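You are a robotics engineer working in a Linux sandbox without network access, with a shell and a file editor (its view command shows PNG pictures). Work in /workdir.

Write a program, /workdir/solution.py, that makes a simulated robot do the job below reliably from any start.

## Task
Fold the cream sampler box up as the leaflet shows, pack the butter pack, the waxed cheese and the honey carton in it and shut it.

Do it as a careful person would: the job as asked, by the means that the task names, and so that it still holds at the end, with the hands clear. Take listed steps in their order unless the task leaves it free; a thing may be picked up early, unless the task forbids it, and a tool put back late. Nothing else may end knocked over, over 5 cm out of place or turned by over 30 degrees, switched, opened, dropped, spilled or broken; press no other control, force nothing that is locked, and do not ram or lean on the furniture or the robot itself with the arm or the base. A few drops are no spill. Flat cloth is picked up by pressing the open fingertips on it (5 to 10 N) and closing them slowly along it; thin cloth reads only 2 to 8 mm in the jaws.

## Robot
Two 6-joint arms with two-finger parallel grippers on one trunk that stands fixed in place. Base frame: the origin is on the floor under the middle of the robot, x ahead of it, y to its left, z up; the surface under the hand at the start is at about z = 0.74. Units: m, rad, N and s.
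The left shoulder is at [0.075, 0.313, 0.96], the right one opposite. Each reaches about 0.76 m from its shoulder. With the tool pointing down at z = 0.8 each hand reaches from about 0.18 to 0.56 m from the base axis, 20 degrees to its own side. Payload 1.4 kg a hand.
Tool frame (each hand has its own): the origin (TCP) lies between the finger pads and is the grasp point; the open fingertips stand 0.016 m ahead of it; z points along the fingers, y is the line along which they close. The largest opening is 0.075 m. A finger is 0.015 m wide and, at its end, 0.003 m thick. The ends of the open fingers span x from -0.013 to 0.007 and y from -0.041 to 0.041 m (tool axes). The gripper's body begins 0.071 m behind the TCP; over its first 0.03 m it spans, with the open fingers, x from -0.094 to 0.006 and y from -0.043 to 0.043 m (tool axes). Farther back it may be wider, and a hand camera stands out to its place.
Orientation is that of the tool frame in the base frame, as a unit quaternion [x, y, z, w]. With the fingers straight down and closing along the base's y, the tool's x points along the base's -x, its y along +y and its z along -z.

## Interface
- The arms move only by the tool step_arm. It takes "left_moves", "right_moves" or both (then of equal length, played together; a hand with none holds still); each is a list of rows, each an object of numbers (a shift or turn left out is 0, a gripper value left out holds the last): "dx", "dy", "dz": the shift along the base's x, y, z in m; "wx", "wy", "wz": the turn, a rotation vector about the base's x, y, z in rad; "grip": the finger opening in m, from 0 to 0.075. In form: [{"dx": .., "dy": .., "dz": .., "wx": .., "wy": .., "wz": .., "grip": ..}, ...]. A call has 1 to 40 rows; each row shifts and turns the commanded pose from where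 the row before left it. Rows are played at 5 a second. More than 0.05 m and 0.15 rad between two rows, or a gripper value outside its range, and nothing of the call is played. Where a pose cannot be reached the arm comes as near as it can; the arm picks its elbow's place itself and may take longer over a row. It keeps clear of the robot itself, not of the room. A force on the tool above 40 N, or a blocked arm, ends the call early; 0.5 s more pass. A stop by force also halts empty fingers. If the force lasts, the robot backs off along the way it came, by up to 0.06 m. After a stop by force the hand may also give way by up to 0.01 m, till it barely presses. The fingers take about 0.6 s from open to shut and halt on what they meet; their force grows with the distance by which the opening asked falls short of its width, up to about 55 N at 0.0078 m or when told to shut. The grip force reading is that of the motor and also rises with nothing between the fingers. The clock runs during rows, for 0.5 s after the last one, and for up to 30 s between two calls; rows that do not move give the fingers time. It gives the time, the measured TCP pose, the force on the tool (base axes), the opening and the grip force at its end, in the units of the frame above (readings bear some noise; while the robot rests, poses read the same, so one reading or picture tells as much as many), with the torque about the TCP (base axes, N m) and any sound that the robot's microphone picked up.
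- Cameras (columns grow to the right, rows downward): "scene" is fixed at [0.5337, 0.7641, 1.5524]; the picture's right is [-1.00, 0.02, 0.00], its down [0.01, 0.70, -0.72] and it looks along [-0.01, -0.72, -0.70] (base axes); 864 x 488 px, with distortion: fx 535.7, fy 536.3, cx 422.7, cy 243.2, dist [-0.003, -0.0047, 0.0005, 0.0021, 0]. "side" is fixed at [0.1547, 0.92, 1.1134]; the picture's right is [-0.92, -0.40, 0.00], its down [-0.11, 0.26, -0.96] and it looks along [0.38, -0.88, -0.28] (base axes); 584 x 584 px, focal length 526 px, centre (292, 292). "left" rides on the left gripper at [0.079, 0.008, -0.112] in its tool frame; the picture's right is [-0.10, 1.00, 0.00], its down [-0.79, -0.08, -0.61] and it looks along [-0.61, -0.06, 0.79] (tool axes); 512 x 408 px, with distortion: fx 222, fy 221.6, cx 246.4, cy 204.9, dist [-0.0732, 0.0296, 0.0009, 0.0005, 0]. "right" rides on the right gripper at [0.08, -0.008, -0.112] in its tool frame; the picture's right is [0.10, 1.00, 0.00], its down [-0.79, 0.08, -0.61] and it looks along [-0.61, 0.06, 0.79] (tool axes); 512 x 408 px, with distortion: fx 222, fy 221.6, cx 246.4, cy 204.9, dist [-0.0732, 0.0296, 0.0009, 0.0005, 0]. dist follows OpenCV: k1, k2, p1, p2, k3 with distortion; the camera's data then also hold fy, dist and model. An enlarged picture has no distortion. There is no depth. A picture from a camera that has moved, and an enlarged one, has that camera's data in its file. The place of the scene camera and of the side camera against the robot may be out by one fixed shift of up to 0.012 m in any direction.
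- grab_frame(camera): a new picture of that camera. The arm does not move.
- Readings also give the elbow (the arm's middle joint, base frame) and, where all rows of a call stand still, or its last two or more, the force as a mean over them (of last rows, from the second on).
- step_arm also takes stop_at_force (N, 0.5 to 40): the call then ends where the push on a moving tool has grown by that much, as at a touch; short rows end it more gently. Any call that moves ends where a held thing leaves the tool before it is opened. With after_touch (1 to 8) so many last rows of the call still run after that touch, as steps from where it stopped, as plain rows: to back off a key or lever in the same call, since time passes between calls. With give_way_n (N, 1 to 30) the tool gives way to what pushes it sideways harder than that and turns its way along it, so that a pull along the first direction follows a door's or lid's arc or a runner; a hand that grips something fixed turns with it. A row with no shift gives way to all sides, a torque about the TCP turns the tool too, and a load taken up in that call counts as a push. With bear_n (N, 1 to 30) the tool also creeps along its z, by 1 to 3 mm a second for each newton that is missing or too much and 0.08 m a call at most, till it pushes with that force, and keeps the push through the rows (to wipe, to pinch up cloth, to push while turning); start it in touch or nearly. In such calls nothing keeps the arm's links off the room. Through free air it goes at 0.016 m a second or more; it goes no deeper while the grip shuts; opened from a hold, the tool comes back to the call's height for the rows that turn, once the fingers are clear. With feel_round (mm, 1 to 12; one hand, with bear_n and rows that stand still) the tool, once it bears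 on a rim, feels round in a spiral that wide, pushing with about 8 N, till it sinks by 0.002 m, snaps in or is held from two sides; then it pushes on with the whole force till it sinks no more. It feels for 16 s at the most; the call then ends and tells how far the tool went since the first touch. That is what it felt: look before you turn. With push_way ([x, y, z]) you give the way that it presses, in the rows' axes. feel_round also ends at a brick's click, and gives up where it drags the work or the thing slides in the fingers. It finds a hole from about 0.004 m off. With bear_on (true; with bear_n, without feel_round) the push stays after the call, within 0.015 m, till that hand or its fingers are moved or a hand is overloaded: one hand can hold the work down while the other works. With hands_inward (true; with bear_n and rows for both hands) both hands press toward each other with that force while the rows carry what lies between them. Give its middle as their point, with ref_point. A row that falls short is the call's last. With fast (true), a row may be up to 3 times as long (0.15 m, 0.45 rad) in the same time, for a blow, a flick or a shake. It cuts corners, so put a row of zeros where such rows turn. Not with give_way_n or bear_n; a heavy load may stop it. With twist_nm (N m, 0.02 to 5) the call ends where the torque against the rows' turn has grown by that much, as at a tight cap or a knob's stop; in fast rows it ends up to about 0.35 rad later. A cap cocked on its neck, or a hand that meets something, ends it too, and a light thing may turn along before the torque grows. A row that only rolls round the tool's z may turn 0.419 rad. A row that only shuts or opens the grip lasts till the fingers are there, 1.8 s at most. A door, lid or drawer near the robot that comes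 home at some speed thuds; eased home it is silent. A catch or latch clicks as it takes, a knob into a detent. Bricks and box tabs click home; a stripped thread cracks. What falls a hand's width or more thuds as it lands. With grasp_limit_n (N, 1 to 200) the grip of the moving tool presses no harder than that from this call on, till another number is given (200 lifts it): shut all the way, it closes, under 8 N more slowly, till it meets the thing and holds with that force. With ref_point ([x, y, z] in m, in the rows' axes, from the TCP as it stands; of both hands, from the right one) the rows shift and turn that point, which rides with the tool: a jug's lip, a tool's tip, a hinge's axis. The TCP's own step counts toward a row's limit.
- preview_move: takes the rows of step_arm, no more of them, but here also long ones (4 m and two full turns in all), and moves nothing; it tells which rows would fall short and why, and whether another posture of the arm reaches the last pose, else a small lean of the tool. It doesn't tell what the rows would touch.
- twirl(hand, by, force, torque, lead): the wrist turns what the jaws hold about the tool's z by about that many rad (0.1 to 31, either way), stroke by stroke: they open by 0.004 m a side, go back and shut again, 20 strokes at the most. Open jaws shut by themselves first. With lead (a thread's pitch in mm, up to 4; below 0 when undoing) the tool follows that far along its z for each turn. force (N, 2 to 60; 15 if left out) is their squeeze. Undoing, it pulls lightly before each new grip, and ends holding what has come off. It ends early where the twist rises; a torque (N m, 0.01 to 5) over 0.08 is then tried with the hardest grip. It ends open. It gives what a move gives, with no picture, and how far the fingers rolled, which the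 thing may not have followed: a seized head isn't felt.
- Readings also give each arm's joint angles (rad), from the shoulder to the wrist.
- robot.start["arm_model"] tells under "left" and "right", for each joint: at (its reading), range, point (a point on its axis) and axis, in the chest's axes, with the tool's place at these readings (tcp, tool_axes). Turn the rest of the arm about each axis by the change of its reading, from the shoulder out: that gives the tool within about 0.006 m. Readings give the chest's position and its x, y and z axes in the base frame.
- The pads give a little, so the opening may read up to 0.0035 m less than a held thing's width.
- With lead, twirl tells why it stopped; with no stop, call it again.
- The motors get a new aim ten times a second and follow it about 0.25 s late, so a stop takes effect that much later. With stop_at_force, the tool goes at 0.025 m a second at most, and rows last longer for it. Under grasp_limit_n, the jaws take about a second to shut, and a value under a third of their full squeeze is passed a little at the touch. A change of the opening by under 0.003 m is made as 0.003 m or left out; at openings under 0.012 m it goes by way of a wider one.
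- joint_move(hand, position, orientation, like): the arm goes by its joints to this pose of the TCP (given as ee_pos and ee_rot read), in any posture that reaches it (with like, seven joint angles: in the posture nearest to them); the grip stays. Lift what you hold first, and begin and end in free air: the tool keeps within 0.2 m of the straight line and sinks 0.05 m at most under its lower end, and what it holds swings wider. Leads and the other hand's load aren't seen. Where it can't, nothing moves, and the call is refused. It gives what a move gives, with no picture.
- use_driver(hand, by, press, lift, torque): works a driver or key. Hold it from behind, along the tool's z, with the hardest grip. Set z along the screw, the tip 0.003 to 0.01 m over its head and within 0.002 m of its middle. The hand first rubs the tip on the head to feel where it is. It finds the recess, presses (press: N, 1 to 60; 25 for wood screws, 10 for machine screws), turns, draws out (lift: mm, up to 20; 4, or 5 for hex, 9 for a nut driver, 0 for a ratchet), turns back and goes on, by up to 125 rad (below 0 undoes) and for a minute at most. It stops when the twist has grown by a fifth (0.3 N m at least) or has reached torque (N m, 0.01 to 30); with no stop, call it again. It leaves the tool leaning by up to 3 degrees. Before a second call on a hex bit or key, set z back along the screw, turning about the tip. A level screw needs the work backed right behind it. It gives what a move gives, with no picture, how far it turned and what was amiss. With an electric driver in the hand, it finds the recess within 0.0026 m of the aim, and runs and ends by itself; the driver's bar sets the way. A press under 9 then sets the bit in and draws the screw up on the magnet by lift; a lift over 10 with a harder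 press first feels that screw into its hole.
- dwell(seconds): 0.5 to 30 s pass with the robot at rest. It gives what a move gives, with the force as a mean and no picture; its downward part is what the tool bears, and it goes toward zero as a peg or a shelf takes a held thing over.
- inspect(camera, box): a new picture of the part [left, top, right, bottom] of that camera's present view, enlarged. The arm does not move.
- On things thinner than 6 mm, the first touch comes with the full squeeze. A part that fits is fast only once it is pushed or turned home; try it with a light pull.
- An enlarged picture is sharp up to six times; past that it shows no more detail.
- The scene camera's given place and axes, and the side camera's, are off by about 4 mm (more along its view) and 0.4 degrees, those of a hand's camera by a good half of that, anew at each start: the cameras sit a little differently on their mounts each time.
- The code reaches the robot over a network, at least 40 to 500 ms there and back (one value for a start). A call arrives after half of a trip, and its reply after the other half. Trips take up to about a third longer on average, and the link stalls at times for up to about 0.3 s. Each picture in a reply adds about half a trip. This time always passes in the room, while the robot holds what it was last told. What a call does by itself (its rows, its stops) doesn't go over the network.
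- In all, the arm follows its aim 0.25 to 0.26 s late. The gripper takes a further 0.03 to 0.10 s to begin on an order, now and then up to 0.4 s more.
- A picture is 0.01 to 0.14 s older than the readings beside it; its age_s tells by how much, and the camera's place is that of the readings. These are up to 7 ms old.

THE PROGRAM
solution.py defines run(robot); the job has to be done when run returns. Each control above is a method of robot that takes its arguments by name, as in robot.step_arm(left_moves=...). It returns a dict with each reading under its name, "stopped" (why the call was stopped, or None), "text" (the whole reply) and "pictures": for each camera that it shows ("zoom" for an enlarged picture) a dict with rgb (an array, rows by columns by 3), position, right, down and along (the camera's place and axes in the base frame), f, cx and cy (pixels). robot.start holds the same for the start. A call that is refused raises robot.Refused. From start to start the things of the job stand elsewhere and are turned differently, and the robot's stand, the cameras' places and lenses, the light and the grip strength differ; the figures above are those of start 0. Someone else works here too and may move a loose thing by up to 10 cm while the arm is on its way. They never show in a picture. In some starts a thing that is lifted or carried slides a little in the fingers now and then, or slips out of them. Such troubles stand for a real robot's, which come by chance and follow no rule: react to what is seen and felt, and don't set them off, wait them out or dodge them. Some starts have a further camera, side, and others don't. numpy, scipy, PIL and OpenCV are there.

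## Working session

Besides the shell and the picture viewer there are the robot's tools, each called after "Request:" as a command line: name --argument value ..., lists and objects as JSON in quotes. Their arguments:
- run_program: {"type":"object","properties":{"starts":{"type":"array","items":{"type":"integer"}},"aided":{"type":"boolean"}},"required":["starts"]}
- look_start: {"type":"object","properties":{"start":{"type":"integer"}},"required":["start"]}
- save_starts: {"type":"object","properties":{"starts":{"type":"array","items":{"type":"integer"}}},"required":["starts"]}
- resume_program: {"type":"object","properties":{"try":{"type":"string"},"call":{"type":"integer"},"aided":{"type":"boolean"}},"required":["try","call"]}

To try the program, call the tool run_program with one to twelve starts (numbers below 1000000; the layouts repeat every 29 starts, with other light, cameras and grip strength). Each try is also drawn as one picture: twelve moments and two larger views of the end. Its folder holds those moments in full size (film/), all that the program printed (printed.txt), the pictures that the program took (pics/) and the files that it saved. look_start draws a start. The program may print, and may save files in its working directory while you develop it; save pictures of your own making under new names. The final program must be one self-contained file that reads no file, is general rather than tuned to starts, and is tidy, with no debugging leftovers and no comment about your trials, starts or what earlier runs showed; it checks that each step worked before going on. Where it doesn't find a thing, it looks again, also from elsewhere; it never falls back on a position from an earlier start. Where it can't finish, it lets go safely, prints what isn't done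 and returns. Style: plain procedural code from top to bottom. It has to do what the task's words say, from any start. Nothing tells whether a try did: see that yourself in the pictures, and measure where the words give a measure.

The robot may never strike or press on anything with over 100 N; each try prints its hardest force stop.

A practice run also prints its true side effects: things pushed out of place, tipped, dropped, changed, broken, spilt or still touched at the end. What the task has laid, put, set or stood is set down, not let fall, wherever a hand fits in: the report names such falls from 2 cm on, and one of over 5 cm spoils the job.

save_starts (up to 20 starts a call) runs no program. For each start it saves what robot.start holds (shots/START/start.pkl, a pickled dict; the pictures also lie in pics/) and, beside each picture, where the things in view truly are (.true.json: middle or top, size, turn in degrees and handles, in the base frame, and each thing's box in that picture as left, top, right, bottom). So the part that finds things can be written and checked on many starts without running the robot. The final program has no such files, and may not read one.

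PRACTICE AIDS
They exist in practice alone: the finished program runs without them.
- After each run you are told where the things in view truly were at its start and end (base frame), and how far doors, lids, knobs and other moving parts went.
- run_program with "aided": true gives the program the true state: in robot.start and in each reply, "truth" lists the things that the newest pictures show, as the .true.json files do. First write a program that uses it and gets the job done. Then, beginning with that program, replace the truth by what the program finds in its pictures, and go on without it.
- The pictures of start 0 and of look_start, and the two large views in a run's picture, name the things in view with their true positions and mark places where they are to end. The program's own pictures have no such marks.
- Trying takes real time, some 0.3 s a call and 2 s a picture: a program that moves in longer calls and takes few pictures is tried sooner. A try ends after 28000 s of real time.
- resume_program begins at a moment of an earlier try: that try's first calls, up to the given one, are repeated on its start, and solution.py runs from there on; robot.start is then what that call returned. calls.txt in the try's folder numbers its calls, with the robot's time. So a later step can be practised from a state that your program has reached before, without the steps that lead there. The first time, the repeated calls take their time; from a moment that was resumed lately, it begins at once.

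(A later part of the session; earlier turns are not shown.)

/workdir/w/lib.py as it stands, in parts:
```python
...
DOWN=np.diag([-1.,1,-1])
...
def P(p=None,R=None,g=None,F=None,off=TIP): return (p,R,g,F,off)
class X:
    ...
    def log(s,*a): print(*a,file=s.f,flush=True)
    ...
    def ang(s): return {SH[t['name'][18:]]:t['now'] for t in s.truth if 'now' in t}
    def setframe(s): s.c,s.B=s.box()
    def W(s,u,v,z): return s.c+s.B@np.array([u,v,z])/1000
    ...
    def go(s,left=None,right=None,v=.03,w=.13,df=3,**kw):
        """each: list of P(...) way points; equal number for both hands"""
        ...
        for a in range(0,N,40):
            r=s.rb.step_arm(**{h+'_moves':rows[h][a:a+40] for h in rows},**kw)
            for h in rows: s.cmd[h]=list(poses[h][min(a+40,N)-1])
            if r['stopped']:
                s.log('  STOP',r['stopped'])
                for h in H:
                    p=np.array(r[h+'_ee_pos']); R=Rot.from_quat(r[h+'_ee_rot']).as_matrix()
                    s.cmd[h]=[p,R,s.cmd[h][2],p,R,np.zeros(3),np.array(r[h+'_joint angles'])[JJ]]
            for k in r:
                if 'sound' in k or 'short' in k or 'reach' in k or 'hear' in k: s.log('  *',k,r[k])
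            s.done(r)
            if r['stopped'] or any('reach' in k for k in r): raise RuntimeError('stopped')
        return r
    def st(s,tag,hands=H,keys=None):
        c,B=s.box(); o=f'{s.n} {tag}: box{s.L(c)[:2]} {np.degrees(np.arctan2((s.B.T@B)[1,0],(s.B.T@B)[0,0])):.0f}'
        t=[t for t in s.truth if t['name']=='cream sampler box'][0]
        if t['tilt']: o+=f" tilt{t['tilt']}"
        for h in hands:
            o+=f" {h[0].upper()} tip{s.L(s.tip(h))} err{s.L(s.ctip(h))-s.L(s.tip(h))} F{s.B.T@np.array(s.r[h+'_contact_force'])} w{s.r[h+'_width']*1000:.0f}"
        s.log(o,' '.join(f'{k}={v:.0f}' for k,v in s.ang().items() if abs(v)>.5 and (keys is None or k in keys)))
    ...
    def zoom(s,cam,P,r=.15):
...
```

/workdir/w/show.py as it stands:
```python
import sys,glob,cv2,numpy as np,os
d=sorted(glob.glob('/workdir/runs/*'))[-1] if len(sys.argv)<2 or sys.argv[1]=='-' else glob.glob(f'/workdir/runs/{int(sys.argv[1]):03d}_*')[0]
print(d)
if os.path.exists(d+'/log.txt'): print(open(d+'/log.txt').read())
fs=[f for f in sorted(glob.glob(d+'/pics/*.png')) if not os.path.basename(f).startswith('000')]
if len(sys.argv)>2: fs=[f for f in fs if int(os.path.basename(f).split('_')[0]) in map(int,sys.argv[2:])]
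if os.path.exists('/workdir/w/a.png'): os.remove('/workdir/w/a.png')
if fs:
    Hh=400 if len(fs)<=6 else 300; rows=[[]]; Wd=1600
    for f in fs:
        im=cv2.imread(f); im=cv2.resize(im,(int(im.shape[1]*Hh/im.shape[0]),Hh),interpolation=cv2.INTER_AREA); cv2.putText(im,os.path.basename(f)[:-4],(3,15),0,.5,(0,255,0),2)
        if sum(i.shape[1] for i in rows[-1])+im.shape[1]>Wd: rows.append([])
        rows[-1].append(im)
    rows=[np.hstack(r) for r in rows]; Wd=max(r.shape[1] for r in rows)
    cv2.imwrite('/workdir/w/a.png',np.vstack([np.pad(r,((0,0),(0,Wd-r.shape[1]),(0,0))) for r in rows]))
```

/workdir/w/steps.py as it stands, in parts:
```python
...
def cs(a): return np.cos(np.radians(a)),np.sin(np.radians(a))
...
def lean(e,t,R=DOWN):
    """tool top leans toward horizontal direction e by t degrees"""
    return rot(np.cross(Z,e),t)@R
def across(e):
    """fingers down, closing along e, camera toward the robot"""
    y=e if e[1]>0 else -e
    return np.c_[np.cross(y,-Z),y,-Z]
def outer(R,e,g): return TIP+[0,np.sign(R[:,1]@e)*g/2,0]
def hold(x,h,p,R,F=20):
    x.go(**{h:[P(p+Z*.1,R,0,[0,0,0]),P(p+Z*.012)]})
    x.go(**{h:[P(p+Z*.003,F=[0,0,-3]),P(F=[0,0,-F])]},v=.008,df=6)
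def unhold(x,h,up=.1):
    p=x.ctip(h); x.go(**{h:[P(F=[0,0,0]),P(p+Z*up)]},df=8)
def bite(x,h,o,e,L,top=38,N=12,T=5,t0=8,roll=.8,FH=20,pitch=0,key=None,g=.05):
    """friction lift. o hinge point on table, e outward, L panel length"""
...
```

View /workdir/w/a.png

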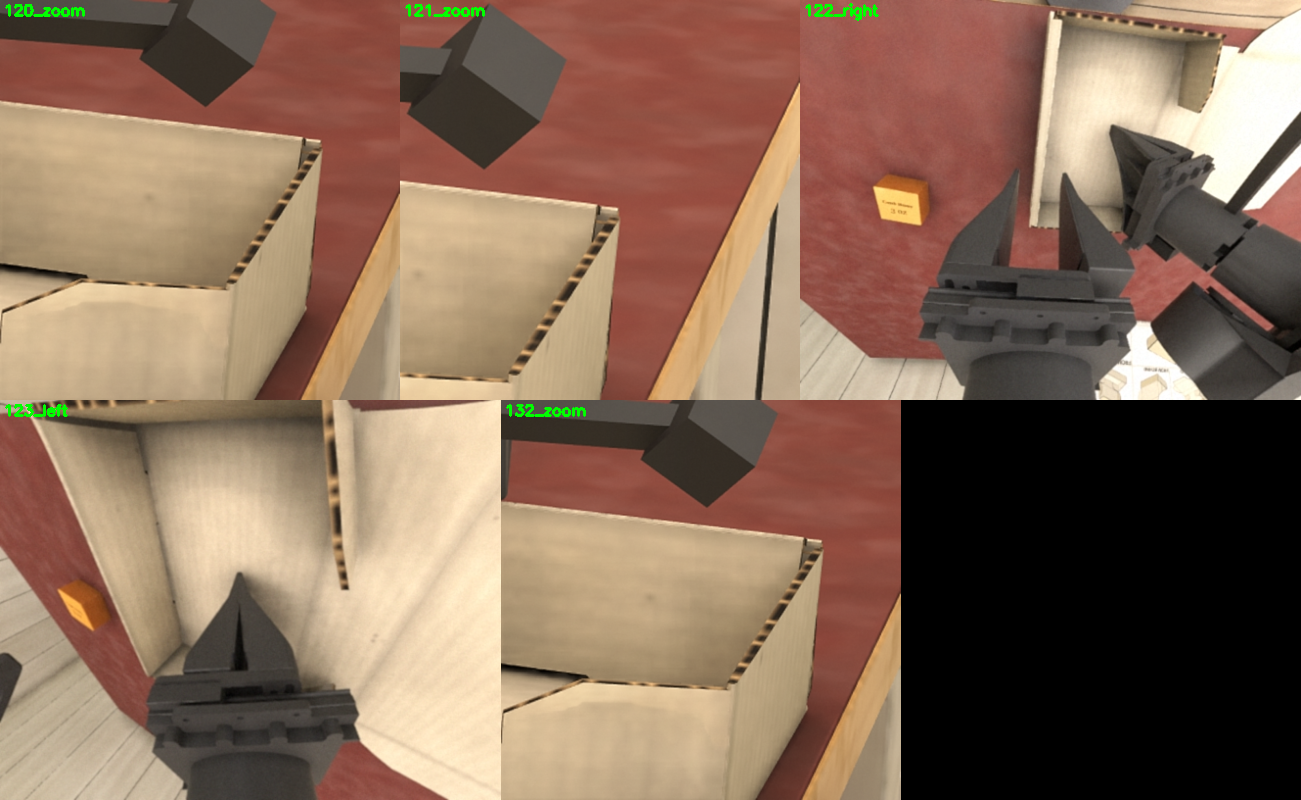

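```bash
cd /workdir; python - <<'E'
import pickle,glob,re
for run in (25,26,27,28):
    S=pickle.load(open(glob.glob(f'runs/{run:03d}_*/states.pkl')[0],'rb'))
    for n,(c,r) in S.items():
        t=r['text']
        ex=[l for l in t.split('\n') if not re.match(r'(left|right|chest|time)',l)]
        if ex: print(run,n,ex)
S=pickle.load(open(glob.glob(f'runs/026_*/states.pkl')[0],'rb'))
print(S[82][1]['text'])
for n in S:
    print(n,{t['name'][18:]:t['now'] for t in S[n][1]['truth'] if 'now' in t and 'wall' in t['name']})
E
cat runs/028_start0/printed.txt | head; python - <<'E'
import json
print(open('/workdir/shots/0/pics/000_scene.true.json').read()[:3000])
E
```

```text
time: 195.8
left_ee_pos: [0.3775, -0.0626, 0.7608]
left_ee_rot: [-0.064, 0.959, -0.275, -0.013]
left_contact_force: [0.5, -0.2, 20.5]
left_mean force: [0.12, -0.21, 20.75]
left_wrist_torque: [0.06, -0.08, 0.01]
left_width: 0.0
left_finger_force: 42.4
left_joint angles: [0.642, 0.894, 0.0, 1.592, 0.291, 1.138, 0.857]
left_elbow: [0.2408, 0.1649, 1.1251]
right_ee_pos: [0.3881, -0.1401, 0.7673]
right_ee_rot: [0.012, 1.0, 0.004, -0.002]
right_contact_force: [3.2, 2.4, 1.7]
right_mean force: [2.22, 1.44, 2.04]
right_wrist_torque: [-0.26, 0.37, 0.07]
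right_width: 0.0085
right_finger_force: 43.2
right_joint angles: [0.4, 0.745, 0.0, 1.686, 0.71, 1.56, 0.424]
right_elbow: [0.2427, -0.2229, 1.1539]
right joints allow a turn about the tool's z of: [1.571, -2.618]
chest position: [-0.0003, 0.0002, 0.9601]
chest axes: [[1.0, 0.0, 0.0002], [0.0, 1.0, -0.0001], [-0.0002, 0.0001, 1.0]]
79 {'wall top': 67.3, 'inner wall': 38.3, 'front wall': 91.1, 'back wall': 0.1}
80 {'inner wall': 53.7, 'front wall': 89.7, 'wall top': 97.3, 'back wall': 0.1}
81 {'inner wall': 82.7, 'front wall': 88.7, 'wall top': 83.1, 'back wall': 0.1}
82 {'front wall': 89.9, 'inner wall': 109.8, 'wall top': 70.4, 'back wall': 0.1}
83 {'front wall': 89.9, 'inner wall': 109.8, 'wall top': 70.4, 'back wall': 0.1}
84 {'back wall': 0.1, 'wall top': 69.6, 'inner wall': 108.8, 'front wall': 89.8}
85 {'back wall': 0.1, 'wall top': 69.6, 'inner wall': 108.8, 'front wall': 89.8}
86 {'back wall': 0.1, 'inner wall': 108.8, 'front wall': 89.8, 'wall top': 69.6}
87 {'inner wall': 59.4, 'back wall': 0.0, 'front wall': 50.3, 'wall top': 47.9}
88 {'wall top': 47.9, 'inner wall': 59.4, 'front wall': 50.3, 'back wall': 0.0}
89 {'wall top': 47.9, 'inner wall': 59.4, 'front wall': 50.3, 'back wall': 0.0}
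90 {'wall top': 47.9, 'inner wall': 59.4, 'front wall': 50.3, 'back wall': 0.0}
{"time_s": 0.0, "things": [{"name": "cream sampler box", "centre": [0.39, 0.058, 0.741], "size": [0.203, 0.133, 0.003], "yaw": -91.0, "tilt": 0, "foot_top_z": [0.74, 0.743], "box": [450, 252, 525, 330]}, {"name": "butter pack", "centre": [0.53, 0.231, 0.756], "size": [0.08, 0.046, 0.032], "yaw": 123.0, "tilt": 0, "foot_top_z": [0.74, 0.772], "box": [395, 333, 440, 385]}, {"name": "cream sampler box inside", "top": [0.392, 0.058, 0.743], "size": [0.176, 0.096], "yaw": -91.0}, {"name": "waxed cheese", "centre": [0.478, 0.353, 0.756], "size": [0.056, 0.053, 0.032], "yaw": -108.0, "tilt": 0, "foot_top_z": [0.74, 0.772], "box": [433, 404, 468, 443]}, {"name": "honey carton", "centre": [0.494, -0.32, 0.756], "size": [0.054, 0.054, 0.032], "yaw": 81.0, "tilt": 0, "foot_top_z": [0.74, 0.772], "box": [416, 159, 440, 183]}, {"name": "cream sampler box right front ear", "centre": [0.295, -0.067, 0.741], "handles": [[0.272, -0.062, 0.741]], "moves": "turns", "axis": [0.02, 1.0, 0.0], "pivot": [0.324, -0.068, 0.741], "now": -0.0, "shut_open": [90.0, 0.0], "box": [508, 237, 538, 252]}, {"name": "cream sampler box right side", "centre": [0.387, -0.069, 0.741], "moves": "turns", "axis": [-1.0, 0.02, 0.0], "pivot": [0.388, -0.043, 0.741], "now": 0.0, "shut_open": [90.0, 0.0], "box": [451, 236, 510, 253]}, {"name": "cream sampler box front wall", "centre": [0.298, 0.06, 0.741], "moves": "turns", "axis": [0.02, 1.0, 0.0], "pivot": [0.323, 0.06, 0.741], "now": -0.0, "shut_open": [90.0, 0.0], "box": [512, 251, 553, 331]}, {"name": "cream sampler box wall top", "centre": [0.269, 0.061, 0.741], "moves": "turns", "axis": [0.02, 1.0, 0.0], "pivot": [0.272, 0.061, 0.741], "now": -0.0, "shut_open": [90.0, 0.0], "box":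 [536, 253, 555, 328]}, {"name": "cream sampler box right back ear", "centre": [0.479, -0.07, 0.741], "handles": [[0.501, -0.067, 0.741]], "moves": "turns", "axis": [-0.02, -1.0, 0.0], "pivot": [0.451, -0.071, 0.741], "now": 0.0, "shut_open": [90.0, 0.0], "box": [424, 237, 452, 252]}, {"name": "cream sampler box inner wall", "centre": [0.241, 0.061, 0.741], "handles": [[0.223, 0.062, 0.741]], "moves": "turns", "axis": [0.02, 1.0, 0.0], "pivot": [0.266, 0.061, 0.741], "now": -0.0, "shut_open": [90.0, 0.0], "box": [539, 253, 581, 328]}, {"name": "cream sampler box back wall", "centre": [0.482, 0.056, 0.741], "moves": "turns", "axis": [-0.02, -1.0, 0.0], "pivot": [0.457, 0.057, 0.741], "now": -0.0, "shut_open": [90.0, 0.0], "box": [426, 252, 454, 330]}, {"name": "cream sampler box right lid wing", "centre": [0.57, -0.061, 0.741], "handles": [[0.582, -0.078, 0.741]], "moves": "turns", "axis": [-1.0, 0.02, 0.0], "pivot": [0.567, -0.042, 0.741], "now": 0.0, "shut_open": [90.0, 0.0], "box": [372, 241, 424, 255]}, {"name": "cream sampler box left front ear", "centre": [0.3, 0.187, 0.741], "handles": [[0.277, 0.177, 0.741]], "moves": "turns", "axis": [0.02, 1.0, 0.0], "pivot": [0.329, 0.187, 0.741], "now": -0.0, "shut_open": [90.0, 0.0], "box": [524, 330, 559, 352]}, {
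```

```bash
cd /workdir
cat >> w/lib.py <<'E'
import re
def extra(r): return [l for l in r['text'].split('\n') if not re.match(r'(left|right|chest|time)',l)]
E
sed -i "s/            for k in r:$/            if extra(r): s.log('  TEXT',extra(r))\n            for k in r:/" w/lib.py
cat > solution.py <<'E'
import sys; sys.path.insert(0,'/workdir/w')
from steps import *
def run(robot):
    x=X(robot,(26,82)); x.setframe()
    key=['fw','wt','iw','Ls','Rs']; h='right'
    x.go(right=[P(F=-Z*18),P(),P()]); x.st('push',[h],key)
    for lim in (30,20,14,9,5):
        r=x.go(right=[P(g=0),P(),P(),P(),P()],grasp_limit_n=lim); x.st('lim %d ff %.0f'%(lim,r['right_finger_force']),[h],key); x.log(x.ang())
    x.zoom('side',x.W(-60,60,20),.06)
    x.go(right=[P(g=.03,F=[0,0,0]),P(),P(),P(x.W(-62,0,120))],df=8,grasp_limit_n=200); x.st('off',[h],key)
    x.go(right=P(x.W(-200,0,150))); x.st('away',[],key); unhold(x,'left'); x.st('unheld',[],key); x.go(left=P(x.W(250,0,150),DOWN)); x.st('end',[]); x.zoom('side',x.W(0,0,30),.12)
E
```

```text
(no output)
```

Request:
resume_program --try "026_start0" --call 82 --aided true

```text
start 0: the program ran to its end; ended at 214 s after 12 calls; force stops 0; side effects: none; picture: runs/029_start0/film.png
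truly, at the start (base frame, m): cream sampler box middle [0.39, 0.058, 0.741], turned -91.0 degrees; butter pack middle [0.53, 0.231, 0.756], turned 123.0 degrees; cream sampler box inside top [0.392, 0.058, 0.743], turned -91.0 degrees; waxed cheese middle [0.478, 0.353, 0.756], turned -108.0 degrees; honey carton middle [0.494, -0.32, 0.756], turned 81.0 degrees; cream sampler box right front ear middle [0.295, -0.067, 0.741], turned to -0.0 degrees (shut 90.0, open 0.0); cream sampler box right side middle [0.387, -0.069, 0.741], turned to 0.0 degrees (shut 90.0, open 0.0); cream sampler box front wall middle [0.298, 0.06, 0.741], turned to -0.0 degrees (shut 90.0, open 0.0); cream sampler box wall top middle [0.269, 0.061, 0.741], turned to -0.0 degrees (shut 90.0, open 0.0); cream sampler box right back ear middle [0.479, -0.07, 0.741], turned to 0.0 degrees (shut 90.0, open 0.0); cream sampler box inner wall middle [0.241, 0.061, 0.741], turned to -0.0 degrees (shut 90.0, open 0.0); cream sampler box back wall middle [0.482, 0.056, 0.741], turned to -0.0 degrees (shut 90.0, open 0.0); cream sampler box right lid wing middle [0.57, -0.061, 0.741], turned to 0.0 degrees (shut 90.0, open 0.0); cream sampler box left front ear middle [0.3, 0.187, 0.741], turned to -0.0 degrees (shut 90.0, open 0.0); cream sampler box left side middle [0.393, 0.185, 0.741], turned to 0.0 degrees (shut 90.0, open 0.0); cream sampler box lid middle [0.569, 0.055, 0.741], turned to -0.0 degrees (shut 90.0, open 0.0)
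truly, at the end (base frame, m): cream sampler box middle [0.394, -0.079, 0.741], turned -1.0 degrees; butter pack middle [0.356, 0.387, 0.756], turned 95.0 degrees; cream sampler box inside top [0.394, -0.077, 0.743], turned -1.0 degrees; waxed cheese middle [0.475, 0.369, 0.756], turned -124.0 degrees; honey carton middle [0.494, -0.32, 0.756], turned 81.0 degrees; cream sampler box lid flap middle [0.4, 0.183, 0.742], turned to 0.0 degrees (shut 90.0, open 0.0); cream sampler box lid middle [0.398, 0.1, 0.742], turned to -0.1 degrees (shut 90.0, open 0.0); cream sampler box wall top middle [0.393, -0.142, 0.793], turned to 75.9 degrees (shut 90.0, open 0.0); cream sampler box front wall middle [0.393, -0.146, 0.767], turned to 89.6 degrees (shut 90.0, open 0.0); cream sampler box inner wall middle [0.393, -0.139, 0.769], turned to 103.1 degrees (shut 90.0, open 0.0); cream sampler box left front ear middle [0.32, -0.141, 0.768], turned to 89.6 degrees (shut 90.0, open 0.0); cream sampler box right front ear middle [0.466, -0.144, 0.768], turned to 89.6 degrees (shut 90.0, open 0.0); cream sampler box left lid wing middle [0.282, 0.106, 0.742], turned to 0.1 degrees (shut 90.0, open 0.0); cream sampler box right lid wing middle [0.514, 0.101, 0.742], turned to 0.1 degrees (shut 90.0, open 0.0); cream sampler box back wall middle [0.396, 0.013, 0.742], turned to 0.1 degrees (shut 90.0, open 0.0); cream sampler box right back ear middle [0.473, -0.004, 0.768], turned to 62.1 degrees (shut 90.0, open 0.0)
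truly, parts that move: cream sampler box right front ear turns from 90 (shut) to 0 (open) degrees: -0 at the start, -0 to 108.6 on the way, 89.6 at the end; cream sampler box right side turns from 90 (shut) to 0 (open) degrees: 0 at the start, 0 to 90.1 on the way, 88.5 at the end; cream sampler box front wall turns from 90 (shut) to 0 (open) degrees: -0 at the start, -0 to 91.7 on the way, 89.6 at the end; cream sampler box wall top turns from 90 (shut) to 0 (open) degrees: -0 at the start, -0 to 97.3 on the way, 75.9 at the end; cream sampler box right back ear turns from 90 (shut) to 0 (open) degrees: 0 at the start, 0 to 62.1 on the way, 62.1 at the end; cream sampler box inner wall turns from 90 (shut) to 0 (open) degrees: -0 at the start, -0 to 109.8 on the way, 103.1 at the end; cream sampler box back wall turns from 90 (shut) to 0 (open) degrees: -0 at the start, -0 to 0.1 on the way, 0.1 at the end; cream sampler box right lid wing turns from 90 (shut) to 0 (open) degrees: 0 at the start, 0 to 0.1 on the way, 0.1 at the end
```

```bash
cd /workdir; python w/show.py
```

```text
/workdir/runs/029_start0
83 push: box[0. 0.] 0 R tip[-61.6   2.    9.9] err[-0.9 -2.   7.6] F[ 2.5 -1.6 13.9] w8 fw=90 iw=110 wt=71 Ls=88 Rs=88
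84 lim 30 ff 28: box[0. 0.] 0 R tip[-61.3   2.1   9.9] err[-1.2 -2.1  7.6] F[ 1.4 -0.6 13.2] w9 fw=90 iw=109 wt=71 Ls=88 Rs=88
{'fw': 89.9, 'iw': 109.4, 'wt': 70.7, 'Lfe': 89.6, 'bw': 0.1, 'Rfe': 89.6, 'Lbe': 71.8, 'Ls': 88.4, 'Rbe': 52.6, 'Rs': 88.3, 'lid': -0.1}
85 lim 20 ff 22: box[0. 0.] 0 R tip[-61.2   2.1   9.9] err[-1.3 -2.1  7.6] F[ 0.7 -0.4 12.4] w9 fw=90 iw=109 wt=71 Ls=88 Rs=88
{'fw': 89.9, 'iw': 109.2, 'wt': 71.0, 'Lfe': 89.6, 'bw': 0.1, 'Rfe': 89.6, 'Lbe': 71.8, 'Ls': 88.4, 'Rbe': 52.5, 'Rs': 88.4, 'lid': -0.1}
86 lim 14 ff 18: box[0. 0.] 0 R tip[-61.4   2.1   9.8] err[-1.1 -2.1  7.7] F[ 1.7 -0.9 12.4] w9 fw=90 iw=108 wt=72 Ls=88 Rs=88
{'fw': 89.9, 'iw': 108.5, 'wt': 71.6, 'Lfe': 89.6, 'bw': 0.1, 'Rfe': 89.6, 'Lbe': 71.8, 'Ls': 88.4, 'Rbe': 52.5, 'Rs': 88.4, 'lid': -0.1}
87 lim 9 ff 12: box[0. 0.] 0 R tip[-61.2   2.2   9.6] err[-1.3 -2.2  7.9] F[ 0.  -0.8 13.1] w9 fw=90 iw=107 wt=74 Ls=88 Rs=88
{'fw': 89.8, 'iw': 106.7, 'wt': 73.5, 'Lfe': 89.6, 'bw': 0.1, 'Rfe': 89.6, 'Lbe': 71.8, 'Ls': 88.5, 'Rbe': 52.4, 'Rs': 88.5, 'lid': -0.1}
88 lim 5 ff 7: box[0. 0.] 0 R tip[-61.7   1.9   5.1] err[-0.8 -1.9 12.4] F[ 1.9 -0.7  8.4] w10 fw=90 iw=104 wt=76 Ls=89 Rs=89
{'fw': 89.7, 'iw': 104.4, 'wt': 75.8, 'Lfe': 89.6, 'bw': 0.1, 'Rfe': 89.6, 'Lbe': 71.8, 'Ls': 88.6, 'Rbe': 52.3, 'Rs': 88.6, 'lid': -0.1}
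90 off: box[0. 0.] 0 R tip[-64.9   3.3 115.8] err[ 2.9 -3.3  4.2] F[ 0.  -2.7 -0.3] w30 wt=76 iw=103 fw=90 Ls=89 Rs=88
91 away: box[0. 0.] 0 iw=103 fw=90 wt=76 Ls=89 Rs=88
92 unheld: box[0. 0.] 0 wt=76 iw=103 Ls=89 fw=90 Rs=88
93 end: box[0. 0.] 0 wt=76 fw=90 iw=103 Lfe=90 Rfe=90 Rbe=62
```

```bash
cd /workdir
cat > solution.py <<'E'
import sys; sys.path.insert(0,'/workdir/w')
from steps import *
def run(robot):
    x=X(robot,(29,90)); x.setframe()
    key=['fw','wt','iw','Ls','Rs']; h='right'
    x.go(right=[P(x.W(-56,0,75),g=0),P(),P()]); x.st('above',[h],key)
    for F in (4,8,12,16,20,25,30):
        r=x.go(right=[P(x.W(-54,0,55),F=-Z*F),P(),P()],v=.007); x.st('press %d'%F,[h],key); x.log(x.ang())
    x.go(right=[P(F=[0,0,0]),P(x.W(-54,0,120))],df=8); x.st('off',[h],key)
    x.go(right=P(x.W(-200,0,150))); unhold(x,'left'); x.go(left=P(x.W(250,0,150),DOWN)); x.st('end',[]); x.zoom('side',x.W(-60,0,20),.12);x.zoom('side',x.W(-60,-55,5),.04)
E
```

```text
(no output)
```

Request:
resume_program --try "029_start0" --call 90 --aided true

```text
start 0: the program ran to its end; ended at 228 s after 14 calls; force stops 0; side effects: none; picture: runs/030_start0/film.png
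truly, at the start (base frame, m): cream sampler box middle [0.39, 0.058, 0.741], turned -91.0 degrees; butter pack middle [0.53, 0.231, 0.756], turned 123.0 degrees; cream sampler box inside top [0.392, 0.058, 0.743], turned -91.0 degrees; waxed cheese middle [0.478, 0.353, 0.756], turned -108.0 degrees; honey carton middle [0.494, -0.32, 0.756], turned 81.0 degrees; cream sampler box right front ear middle [0.295, -0.067, 0.741], turned to -0.0 degrees (shut 90.0, open 0.0); cream sampler box right side middle [0.387, -0.069, 0.741], turned to 0.0 degrees (shut 90.0, open 0.0); cream sampler box front wall middle [0.298, 0.06, 0.741], turned to -0.0 degrees (shut 90.0, open 0.0); cream sampler box wall top middle [0.269, 0.061, 0.741], turned to -0.0 degrees (shut 90.0, open 0.0); cream sampler box right back ear middle [0.479, -0.07, 0.741], turned to 0.0 degrees (shut 90.0, open 0.0); cream sampler box inner wall middle [0.241, 0.061, 0.741], turned to -0.0 degrees (shut 90.0, open 0.0); cream sampler box back wall middle [0.482, 0.056, 0.741], turned to -0.0 degrees (shut 90.0, open 0.0); cream sampler box right lid wing middle [0.57, -0.061, 0.741], turned to 0.0 degrees (shut 90.0, open 0.0); cream sampler box left front ear middle [0.3, 0.187, 0.741], turned to -0.0 degrees (shut 90.0, open 0.0); cream sampler box left side middle [0.393, 0.185, 0.741], turned to 0.0 degrees (shut 90.0, open 0.0); cream sampler box lid middle [0.569, 0.055, 0.741], turned to -0.0 degrees (shut 90.0, open 0.0)
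truly, at the end (base frame, m): cream sampler box middle [0.394, -0.079, 0.741], turned -1.0 degrees; butter pack middle [0.356, 0.387, 0.756], turned 95.0 degrees; cream sampler box inside top [0.394, -0.077, 0.743], turned -1.0 degrees; waxed cheese middle [0.475, 0.369, 0.756], turned -124.0 degrees; honey carton middle [0.494, -0.32, 0.756], turned 81.0 degrees; cream sampler box lid flap middle [0.399, 0.183, 0.742], turned to 0.0 degrees (shut 90.0, open 0.0); cream sampler box lid middle [0.398, 0.101, 0.742], turned to -0.0 degrees (shut 90.0, open 0.0); cream sampler box wall top middle [0.393, -0.142, 0.793], turned to 90.3 degrees (shut 90.0, open 0.0); cream sampler box front wall middle [0.393, -0.146, 0.767], turned to 89.4 degrees (shut 90.0, open 0.0); cream sampler box inner wall middle [0.393, -0.138, 0.767], turned to 88.9 degrees (shut 90.0, open 0.0); cream sampler box left front ear middle [0.32, -0.141, 0.767], turned to 89.6 degrees (shut 90.0, open 0.0); cream sampler box left lid wing middle [0.282, 0.106, 0.742], turned to 0.1 degrees (shut 90.0, open 0.0); cream sampler box right front ear middle [0.466, -0.144, 0.767], turned to 89.6 degrees (shut 90.0, open 0.0); cream sampler box right lid wing middle [0.514, 0.101, 0.742], turned to 0.1 degrees (shut 90.0, open 0.0); cream sampler box back wall middle [0.396, 0.014, 0.742], turned to 0.0 degrees (shut 90.0, open 0.0); cream sampler box right back ear middle [0.472, -0.004, 0.767], turned to 62.1 degrees (shut 90.0, open 0.0)
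truly, parts that move: cream sampler box right front ear turns from 90 (shut) to 0 (open) degrees: -0 at the start, -0 to 108.6 on the way, 89.6 at the end; cream sampler box right side turns from 90 (shut) to 0 (open) degrees: 0 at the start, 0 to 90.1 on the way, 89.2 at the end; cream sampler box front wall turns from 90 (shut) to 0 (open) degrees: -0 at the start, -0 to 91.7 on the way, 89.4 at the end; cream sampler box wall top turns from 90 (shut) to 0 (open) degrees: -0 at the start, -0 to 97.3 on the way, 90.3 at the end; cream sampler box right back ear turns from 90 (shut) to 0 (open) degrees: 0 at the start, 0 to 62.1 on the way, 62.1 at the end; cream sampler box inner wall turns from 90 (shut) to 0 (open) degrees: -0 at the start, -0 to 109.8 on the way, 88.9 at the end; cream sampler box back wall turns from 90 (shut) to 0 (open) degrees: -0 at the start, -0 to 0.1 on the way, 0 at the end; cream sampler box right lid wing turns from 90 (shut) to 0 (open) degrees: 0 at the start, 0 to 0.1 on the way, 0.1 at the end
```

```bash
cd /workdir; python w/show.py
```

```text
/workdir/runs/030_start0
91 above: box[0. 0.] 0 R tip[-59.4  -0.1  76.6] err[ 3.4  0.1 -1.6] F[ 0.8 -0.1  0.7] w0 wt=76 iw=103 fw=90 Ls=89 Rs=88
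92 press 4: box[0. 0.] 0 R tip[-56.9   0.6  54.9] err[ 2.9 -0.6  0.1] F[-1.4  2.6  2.7] w0 wt=77 iw=102 fw=90 Ls=89 Rs=89
{'wt': 77.3, 'iw': 101.7, 'fw': 89.6, 'bw': 0.1, 'Lbe': 71.8, 'Lfe': 89.6, 'Rfe': 89.6, 'Ls': 88.6, 'Rbe': 52.2, 'Rs': 88.6, 'lid': -0.1}
  TEXT ['heard: click, click']
  * heard click, click
93 press 8: box[0. 0.] 0 R tip[-56.7   0.4  53.9] err[ 2.7 -0.4  1.1] F[-1.3  0.6  7.4] w0 wt=80 iw=99 fw=90 Ls=89 Rs=89
{'wt': 80.5, 'iw': 98.6, 'fw': 89.5, 'bw': 0.1, 'Lbe': 71.8, 'Lfe': 89.6, 'Rfe': 89.6, 'Ls': 88.7, 'Rbe': 52.1, 'Rs': 88.7, 'lid': -0.1}
94 press 12: box[0. 0.] 0 R tip[-57.    0.4  53.4] err[ 3.  -0.4  1.6] F[-0.7  0.1 11. ] w0 wt=80 iw=99 fw=90 Ls=89 Rs=89
{'wt': 80.5, 'iw': 98.6, 'fw': 89.5, 'bw': 0.1, 'Lbe': 71.8, 'Lfe': 89.6, 'Rfe': 89.6, 'Ls': 88.7, 'Rbe': 52.1, 'Rs': 88.7, 'lid': -0.1}
95 press 16: box[0. 0.] 0 R tip[-57.5   0.5  53.1] err[ 3.5 -0.5  1.9] F[-0.8 -1.6 14.9] w0 wt=80 iw=99 fw=90 Ls=89 Rs=89
{'wt': 80.5, 'iw': 98.6, 'fw': 89.5, 'bw': 0.1, 'Lbe': 71.8, 'Lfe': 89.6, 'Rfe': 89.6, 'Ls': 88.7, 'Rbe': 52.1, 'Rs': 88.7, 'lid': -0.1}
96 press 20: box[0. 0.] 0 R tip[-57.7   0.2  52.2] err[ 3.7 -0.2  2.8] F[ 1.3 -1.3 17.7] w0 wt=82 iw=97 fw=90 Ls=89 Rs=89
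{'wt': 82.5, 'iw': 96.6, 'fw': 89.5, 'bw': 0.1, 'Lbe': 71.8, 'Lfe': 89.6, 'Rfe': 89.6, 'Ls': 88.8, 'Rbe': 52.0, 'Rs': 88.8, 'lid': -0.1}
97 press 25: box[0. 0.] 0 R tip[-57.4   0.5  51.6] err[ 3.4 -0.5  3.4] F[ 0.4  0.7 22.6] w0 wt=86 iw=93 fw=90 Ls=89 Rs=89
{'wt': 86.1, 'iw': 93.1, 'fw': 89.6, 'bw': 0.1, 'Lbe': 71.8, 'Lfe': 89.6, 'Rfe': 89.6, 'Ls': 89.0, 'Rbe': 51.9, 'Rs': 89.0, 'lid': -0.1}
98 press 30: box[0. 0.] 0 R tip[-58.9   2.2  49.3] err[ 4.9 -2.2  5.7] F[ 1.  -1.2 27.2] w0 wt=90 iw=89 fw=90 Ls=89 Rs=89
{'wt': 90.3, 'iw': 88.9, 'fw': 89.7, 'bw': 0.1, 'Lbe': 71.8, 'Lfe': 89.6, 'Rfe': 89.6, 'Ls': 89.2, 'Rbe': 51.7, 'Rs': 89.2, 'lid': -0.1}
99 off: box[0. 0.] 0 R tip[-56.2   2.  116.6] err[ 2.2 -2.   3.4] F[-2.1  3.  -1.3] w0 wt=90 iw=89 fw=89 Ls=89 Rs=89
102 end: box[0. 0.] 0 wt=90 fw=89 iw=89 Lfe=90 Rfe=90 Rbe=62
```

View /workdir/w/a.png

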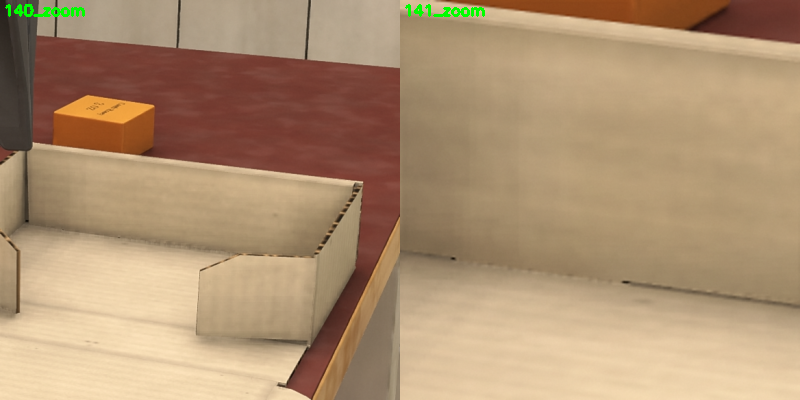

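```bash
cd /workdir
cat >> w/steps.py <<'E'
def flatten(x,h,o,e,L,top=172,key=None,wait=3,g=.07,F=8,t0=40):
    """wedge under a raised panel and carry it over until it lies on its parent"""
    R0=across(e); R=lean(e,t0,R0); off=outer(R,e,g); r=L-.010
    x.go(**{h:[P(o+e*(L+.018)+Z*.025,R,g,[0,0,0],off),P(o+e*(L+.018)+Z*.004,off=off)]})
    x.go(**{h:[P(o+e*(r-.002)+Z*.003,F=-2*e,off=off),P(off=off)]},v=.007)
    x.st('under',[h],key)
    w=[]
    for a in np.linspace(10,130,13):
        c,s=cs(a); w.append(P(o-e*.003+r*(e*c+Z*s),F=(Z*c-e*s)*5 if a>40 else -e*4+Z*4,off=off))
    x.go(**{h:w}); x.st('130',[h],key)
    w=[]
    for a in np.linspace(140,top,4):
        c,s=cs(a); w.append(P(o+r*(e*c+Z*s)+Z*.004,F=(Z*c-e*s)*F,off=off))
    x.go(**{h:w+[P(off=off)]*(1+wait*5)}); x.st('flat',[h],key)
    w=[]
    for a in np.linspace(top,70,5):
        c,s=cs(a); w.append(P(o+r*(e*c+Z*s),F=[0,0,0],off=off))
    x.go(**{h:w+[P(o+e*(L+.02)+Z*(L+.02),off=off)]})
    x.st('rest',[],key)
def flatten(x,h,o,e,L,top=175,key=None,wait=3,F=8,t0=40):
    R0=across(e); R=lean(e,t0,R0); r=L-.010
    x.go(**{h:[P(o+e*(L+.018)+Z*.025,R,0,[0,0,0]),P(o+e*(L+.018)+Z*.005)]})
    x.go(**{h:[P(o+e*(r-.002)+Z*.004,F=-2*e),P()]},v=.007)
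    x.st('under',[h],key)
    w=[]
    for a in np.linspace(10,130,13):
        c,s=cs(a); w.append(P(o+r*(e*c+Z*s),F=(Z*c-e*s)*5 if a>40 else -e*4+Z*4))
    x.go(**{h:w}); x.st('130',[h],key)
    w=[]
    for a in np.linspace(140,top,4):
        c,s=cs(a); w.append(P(o+r*(e*c+Z*s)+Z*.004,F=(Z*c-e*s)*F))
    x.go(**{h:w+[P()]}); x.st('flat',[h],key)
    x.go(**{h:[P()]*(wait*5)}); x.st('flat',[h],key)
    w=[]
    for a in np.linspace(top,70,5):
        c,s=cs(a); w.append(P(o+r*(e*c+Z*s),F=[0,0,0]))
    x.go(**{h:w+[P(o+e*(L+.02)+Z*(L+.02))]})
    x.st('rest',[],key)
def flap(x):
    e=x.B@[1,0,0]; o=x.W(240,0,0); key=['fl','lid','bw']
    hold(x,'right',x.W(175,0,0),lean(-e,42,across(e)),F=26)
    bite(x,'left',o,e,.0415,key=key,top=40,roll=.5,N=16,T=9,FH=26)
    x.zoom('side',o,.12)
    flatten(x,'left',o,e,.0415,key=key)
    x.zoom('side',o,.12)
E
cat > solution.py <<'E'
import sys; sys.path.insert(0,'/workdir/w')
from steps import *
def run(robot):
    x=X(robot,(30,102)); x.setframe()
    x.go(left=P(x.W(330,0,120)))
    flap(x)
    unhold(x,'right'); x.st('end',[])
E
```

```text
(no output)
```

Request:
resume_program --try "030_start0" --call 102 --aided true

```text
start 0: the program crashed; ended at 241 s after 7 calls; force stops 0; side effects: sampler lid is still touched; sampler right back ear is still touched; picture: runs/031_start0/film.png
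truly, at the start (base frame, m): cream sampler box middle [0.39, 0.058, 0.741], turned -91.0 degrees; butter pack middle [0.53, 0.231, 0.756], turned 123.0 degrees; cream sampler box inside top [0.392, 0.058, 0.743], turned -91.0 degrees; waxed cheese middle [0.478, 0.353, 0.756], turned -108.0 degrees; honey carton middle [0.494, -0.32, 0.756], turned 81.0 degrees; cream sampler box right front ear middle [0.295, -0.067, 0.741], turned to -0.0 degrees (shut 90.0, open 0.0); cream sampler box right side middle [0.387, -0.069, 0.741], turned to 0.0 degrees (shut 90.0, open 0.0); cream sampler box front wall middle [0.298, 0.06, 0.741], turned to -0.0 degrees (shut 90.0, open 0.0); cream sampler box wall top middle [0.269, 0.061, 0.741], turned to -0.0 degrees (shut 90.0, open 0.0); cream sampler box right back ear middle [0.479, -0.07, 0.741], turned to 0.0 degrees (shut 90.0, open 0.0); cream sampler box inner wall middle [0.241, 0.061, 0.741], turned to -0.0 degrees (shut 90.0, open 0.0); cream sampler box back wall middle [0.482, 0.056, 0.741], turned to -0.0 degrees (shut 90.0, open 0.0); cream sampler box right lid wing middle [0.57, -0.061, 0.741], turned to 0.0 degrees (shut 90.0, open 0.0); cream sampler box left front ear middle [0.3, 0.187, 0.741], turned to -0.0 degrees (shut 90.0, open 0.0); cream sampler box left side middle [0.393, 0.185, 0.741], turned to 0.0 degrees (shut 90.0, open 0.0); cream sampler box lid middle [0.569, 0.055, 0.741], turned to -0.0 degrees (shut 90.0, open 0.0)
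truly, at the end (base frame, m): cream sampler box middle [0.395, -0.079, 0.743], turned -1.0 degrees; butter pack middle [0.356, 0.387, 0.756], turned 95.0 degrees; cream sampler box inside top [0.395, -0.077, 0.744], turned -1.0 degrees; waxed cheese middle [0.475, 0.369, 0.756], turned -124.0 degrees; honey carton middle [0.494, -0.32, 0.756], turned 81.0 degrees; cream sampler box lid middle [0.398, 0.1, 0.741], turned to 0.0 degrees (shut 90.0, open 0.0); cream sampler box back wall middle [0.397, 0.013, 0.741], turned to 0.9 degrees (shut 90.0, open 0.0); cream sampler box lid flap middle [0.4, 0.183, 0.742], turned to 0.2 degrees (shut 90.0, open 0.0); cream sampler box left back ear middle [0.322, -0.005, 0.767], turned to 71.8 degrees (shut 90.0, open 0.0); cream sampler box right back ear middle [0.471, -0.006, 0.767], turned to 66.9 degrees (shut 90.0, open 0.0); cream sampler box left lid wing middle [0.282, 0.105, 0.742], turned to 0.1 degrees (shut 90.0, open 0.0); cream sampler box right lid wing middle [0.514, 0.101, 0.742], turned to 0.2 degrees (shut 90.0, open 0.0); cream sampler box left side middle [0.293, -0.077, 0.768], turned to 89.2 degrees (shut 90.0, open 0.0); cream sampler box right side middle [0.496, -0.08, 0.768], turned to 90.2 degrees (shut 90.0, open 0.0); cream sampler box inner wall middle [0.394, -0.138, 0.769], turned to 88.9 degrees (shut 90.0, open 0.0); cream sampler box wall top middle [0.394, -0.142, 0.795], turned to 90.3 degrees (shut 90.0, open 0.0)
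truly, parts that move: cream sampler box right front ear turns from 90 (shut) to 0 (open) degrees: -0 at the start, -0 to -0 on the way, -0 at the end; cream sampler box right side turns from 90 (shut) to 0 (open) degrees: 0 at the start, 0 to 90.2 on the way, 90.2 at the end; cream sampler box front wall turns from 90 (shut) to 0 (open) degrees: -0 at the start, -0 to 89.7 on the way, 89.4 at the end; cream sampler box wall top turns from 90 (shut) to 0 (open) degrees: -0 at the start, -0 to 90.3 on the way, 90.3 at the end; cream sampler box right back ear turns from 90 (shut) to 0 (open) degrees: 0 at the start, 0 to 66.9 on the way, 66.9 at the end; cream sampler box inner wall turns from 90 (shut) to 0 (open) degrees: -0 at the start, -0 to 103.1 on the way, 88.9 at the end; cream sampler box back wall turns from 90 (shut) to 0 (open) degrees: -0 at the start, -0 to 1.3 on the way, 0.9 at the end; cream sampler box right lid wing turns from 90 (shut) to 0 (open) degrees: 0 at the start, 0 to 0.2 on the way, 0.2 at the end
Traceback (most recent call last):
  File "solution.py", line 6, in run
    flap(x)
    ~~~~^^^
  File "/workdir/w/steps.py", line 193, in flap
    bite(x,'left',o,e,.0415,key=key,top=40,roll=.5,N=16,T=9,FH=26)
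    ~~~~^^^^^^^^^^^^^^^^^^^^^^^^^^^^^^^^^^^^^^^^^^^^^^^^^^^^^^^^^^
  File "/workdir/w/steps.py", line 32, in bite
    x.go(**{h:w},df=6)
    ~~~~^^^^^^^^^^^^^^
  File "/workdir/w/lib.py", line 103, in go
    if r['stopped'] or any('reach' in k for k in r): raise RuntimeError('stopped')
                                                     ^^^^^^^^^^^^^^^^^^^^^^^^^^^^^
RuntimeError: stopped
```

```bash
cd /workdir; python w/show.py
```

```text
/workdir/runs/031_start0
  seat -6.980258372081323 0.01740903067992683
  seat -12.231374024890385 0.5659823677329756
  * left hand out of reach, approached as far as the arm can row 6 (row 6: the arm would meet the other arm; short by 0.005 m and 0.035 rad)
```

```bash
cd /workdir
cat >> w/steps.py <<'E'
def flap(x):
    e=x.B@[1,0,0]; o=x.W(240,0,0); key=['fl','lid','bw']; h='left'
    hold(x,'right',x.W(0,0,0),lean(-e,15,across(e)),F=16)
    bite(x,h,x.W(66.5,0,0),e,.215,key=key,top=28,roll=.8,N=6,T=2.2,FH=16)
    x.zoom('side',o,.15)
    R=lean(e,40,across(e)); L=.0415; r=L-.010
    x.go(left=[P(o+e*(L+.02)+Z*.04,R,0,[0,0,0]),P(o+e*(L+.02)+Z*.006),P(o+e*(r-.004)+Z*.005)],v=.015); x.st('under',[h],key)
    unhold(x,'right'); 
    x.go(right=P(x.W(180,0,100)))
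    x.go(right=[P(x.W(180,0,30)),P(x.W(180,0,5),F=-3*Z),P(F=-22*Z)],left=[P(),P(F=2*Z),P(o+e*r+Z*.01,F=5*Z-3*e)],v=.01,df=6); x.st('pressed',H,key)
    x.zoom('side',o,.15)
    for A in ((25,40,55,70),(85,100,115,130)):
        w=[]
        for a in A:
            c,s=cs(a); w.append(P(o+r*(e*c+Z*s),F=(Z*c-e*s)*6))
        x.go(left=w); x.st('%d'%a,[h],key)
    w=[]
    for a in np.linspace(140,175,4):
        c,s=cs(a); w.append(P(o+r*(e*c+Z*s)+Z*.004,F=(Z*c-e*s)*9))
    x.go(**{h:w+[P()]}); x.st('flat',[h],key)
    x.go(**{h:[P()]*15}); x.st('flat',[h],key); x.zoom('side',o,.12)
    w=[]
    for a in np.linspace(175,70,5):
        c,s=cs(a); w.append(P(o+r*(e*c+Z*s),F=[0,0,0]))
    x.go(**{h:w+[P(o+e*(L+.02)+Z*(L+.02))]})
    x.st('rest',[],key)
E

```

```text
(no output)
```

Request:
resume_program --try "030_start0" --call 102 --aided true

```text
start 0: the program ran to its end; ended at 265 s after 21 calls; force stops 0; side effects: none; picture: runs/032_start0/film.png
truly, at the start (base frame, m): cream sampler box middle [0.39, 0.058, 0.741], turned -91.0 degrees; butter pack middle [0.53, 0.231, 0.756], turned 123.0 degrees; cream sampler box inside top [0.392, 0.058, 0.743], turned -91.0 degrees; waxed cheese middle [0.478, 0.353, 0.756], turned -108.0 degrees; honey carton middle [0.494, -0.32, 0.756], turned 81.0 degrees; cream sampler box right front ear middle [0.295, -0.067, 0.741], turned to -0.0 degrees (shut 90.0, open 0.0); cream sampler box right side middle [0.387, -0.069, 0.741], turned to 0.0 degrees (shut 90.0, open 0.0); cream sampler box front wall middle [0.298, 0.06, 0.741], turned to -0.0 degrees (shut 90.0, open 0.0); cream sampler box wall top middle [0.269, 0.061, 0.741], turned to -0.0 degrees (shut 90.0, open 0.0); cream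 sampler box right back ear middle [0.479, -0.07, 0.741], turned to 0.0 degrees (shut 90.0, open 0.0); cream sampler box inner wall middle [0.241, 0.061, 0.741], turned to -0.0 degrees (shut 90.0, open 0.0); cream sampler box back wall middle [0.482, 0.056, 0.741], turned to -0.0 degrees (shut 90.0, open 0.0); cream sampler box right lid wing middle [0.57, -0.061, 0.741], turned to 0.0 degrees (shut 90.0, open 0.0); cream sampler box left front ear middle [0.3, 0.187, 0.741], turned to -0.0 degrees (shut 90.0, open 0.0); cream sampler box left side middle [0.393, 0.185, 0.741], turned to 0.0 degrees (shut 90.0, open 0.0); cream sampler box lid middle [0.569, 0.055, 0.741], turned to -0.0 degrees (shut 90.0, open 0.0)
truly, at the end (base frame, m): cream sampler box middle [0.394, -0.08, 0.742], turned -1.0 degrees; butter pack middle [0.356, 0.387, 0.756], turned 95.0 degrees; cream sampler box inside top [0.394, -0.078, 0.743], turned -1.0 degrees; waxed cheese middle [0.475, 0.369, 0.756], turned -124.0 degrees; honey carton middle [0.494, -0.32, 0.756], turned 81.0 degrees; cream sampler box lid flap middle [0.399, 0.182, 0.742], turned to 0.1 degrees (shut 90.0, open 0.0); cream sampler box lid middle [0.397, 0.1, 0.741], turned to 0.0 degrees (shut 90.0, open 0.0); cream sampler box back wall middle [0.396, 0.013, 0.742], turned to -0.1 degrees (shut 90.0, open 0.0); cream sampler box right back ear middle [0.472, -0.005, 0.767], turned to 62.3 degrees (shut 90.0, open 0.0); cream sampler box left back ear middle [0.321, -0.006, 0.767], turned to 71.8 degrees (shut 90.0, open 0.0); cream sampler box left lid wing middle [0.282, 0.105, 0.742], turned to 0.2 degrees (shut 90.0, open 0.0); cream sampler box right lid wing middle [0.513, 0.1, 0.742], turned to 0.2 degrees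 (shut 90.0, open 0.0); cream sampler box left side middle [0.292, -0.078, 0.767], turned to 89.2 degrees (shut 90.0, open 0.0); cream sampler box right side middle [0.496, -0.082, 0.767], turned to 89.2 degrees (shut 90.0, open 0.0); cream sampler box wall top middle [0.393, -0.143, 0.793], turned to 90.2 degrees (shut 90.0, open 0.0); cream sampler box inner wall middle [0.393, -0.139, 0.767], turned to 88.9 degrees (shut 90.0, open 0.0)
truly, parts that move: cream sampler box right front ear turns from 90 (shut) to 0 (open) degrees: -0 at the start, -0 to -0 on the way, -0 at the end; cream sampler box right side turns from 90 (shut) to 0 (open) degrees: 0 at the start, 0 to 89.2 on the way, 89.2 at the end; cream sampler box front wall turns from 90 (shut) to 0 (open) degrees: -0 at the start, -0 to 89.4 on the way, 89.4 at the end; cream sampler box wall top turns from 90 (shut) to 0 (open) degrees: -0 at the start, -0 to 90.3 on the way, 90.2 at the end; cream sampler box right back ear turns from 90 (shut) to 0 (open) degrees: 0 at the start, 0 to 62.3 on the way, 62.3 at the end; cream sampler box inner wall turns from 90 (shut) to 0 (open) degrees: -0 at the start, -0 to 88.9 on the way, 88.9 at the end; cream sampler box back wall turns from 90 (shut) to 0 (open) degrees: -0 at the start, -0.1 to 0.1 on the way, -0.1 at the end; cream sampler box right lid wing turns from 90 (shut) to 0 (open) degrees: 0 at the start, 0 to 0.2 on the way, 0.2 at the end
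```

```bash
cd /workdir; python w/show.py
```

```text
/workdir/runs/032_start0
  seat -6.786268870674405 0.08078333413397143
  seat -7.534148032572318 0.08359003921143415
109 bitten: box[0. 0.] 0 L tip[185.3  -6.3  92.5] err[39.3  7.7  2.3] F[ 4.9  5.3 -1. ] w50 fl=1
110 rest: box[0. 0.] 0 fl=1
112 under: box[0. 0.] 0 L tip[270.7  -4.    7.2] err[-3.2  4.  -2.2] F[ 3.1 -1.2  3.8] w0 
115 pressed: box[-1. -0.] 0 L tip[251.6  -1.4  29.5] err[ 19.9   1.4 -19.5] F[-0.9  1.4  0.2] w0 R tip[172.2   4.3   1.2] err[ 7.8 -4.3  3.8] F[ 0.9 -0.5 21.9] w0 
117 70: box[-1. -0.] 0 L tip[226.1   2.7  45.5] err[ 24.6  -2.7 -15.9] F[-0.3  3.3  0. ] w0 
118 130: box[-1. -0.] 0 L tip[207.3   2.2  24.1] err[12.4 -2.2 -0. ] F[0.1 2.2 1.2] w0 
119 flat: box[-1. -0.] 0 L tip[209.    4.    5.5] err[-0.3 -4.   1.2] F[1.1 1.4 9. ] w0 
120 flat: box[-1. -0.] 0 L tip[208.9   4.    5.5] err[-0.2 -4.   1.2] F[-0.2  2.2  8.8] w0 
122 rest: box[-1. -0.] 0 
123 end: box[-1. -0.] 0 Rbe=62 Lbe=72 Ls=89 Rs=89 wt=90 iw=89
```

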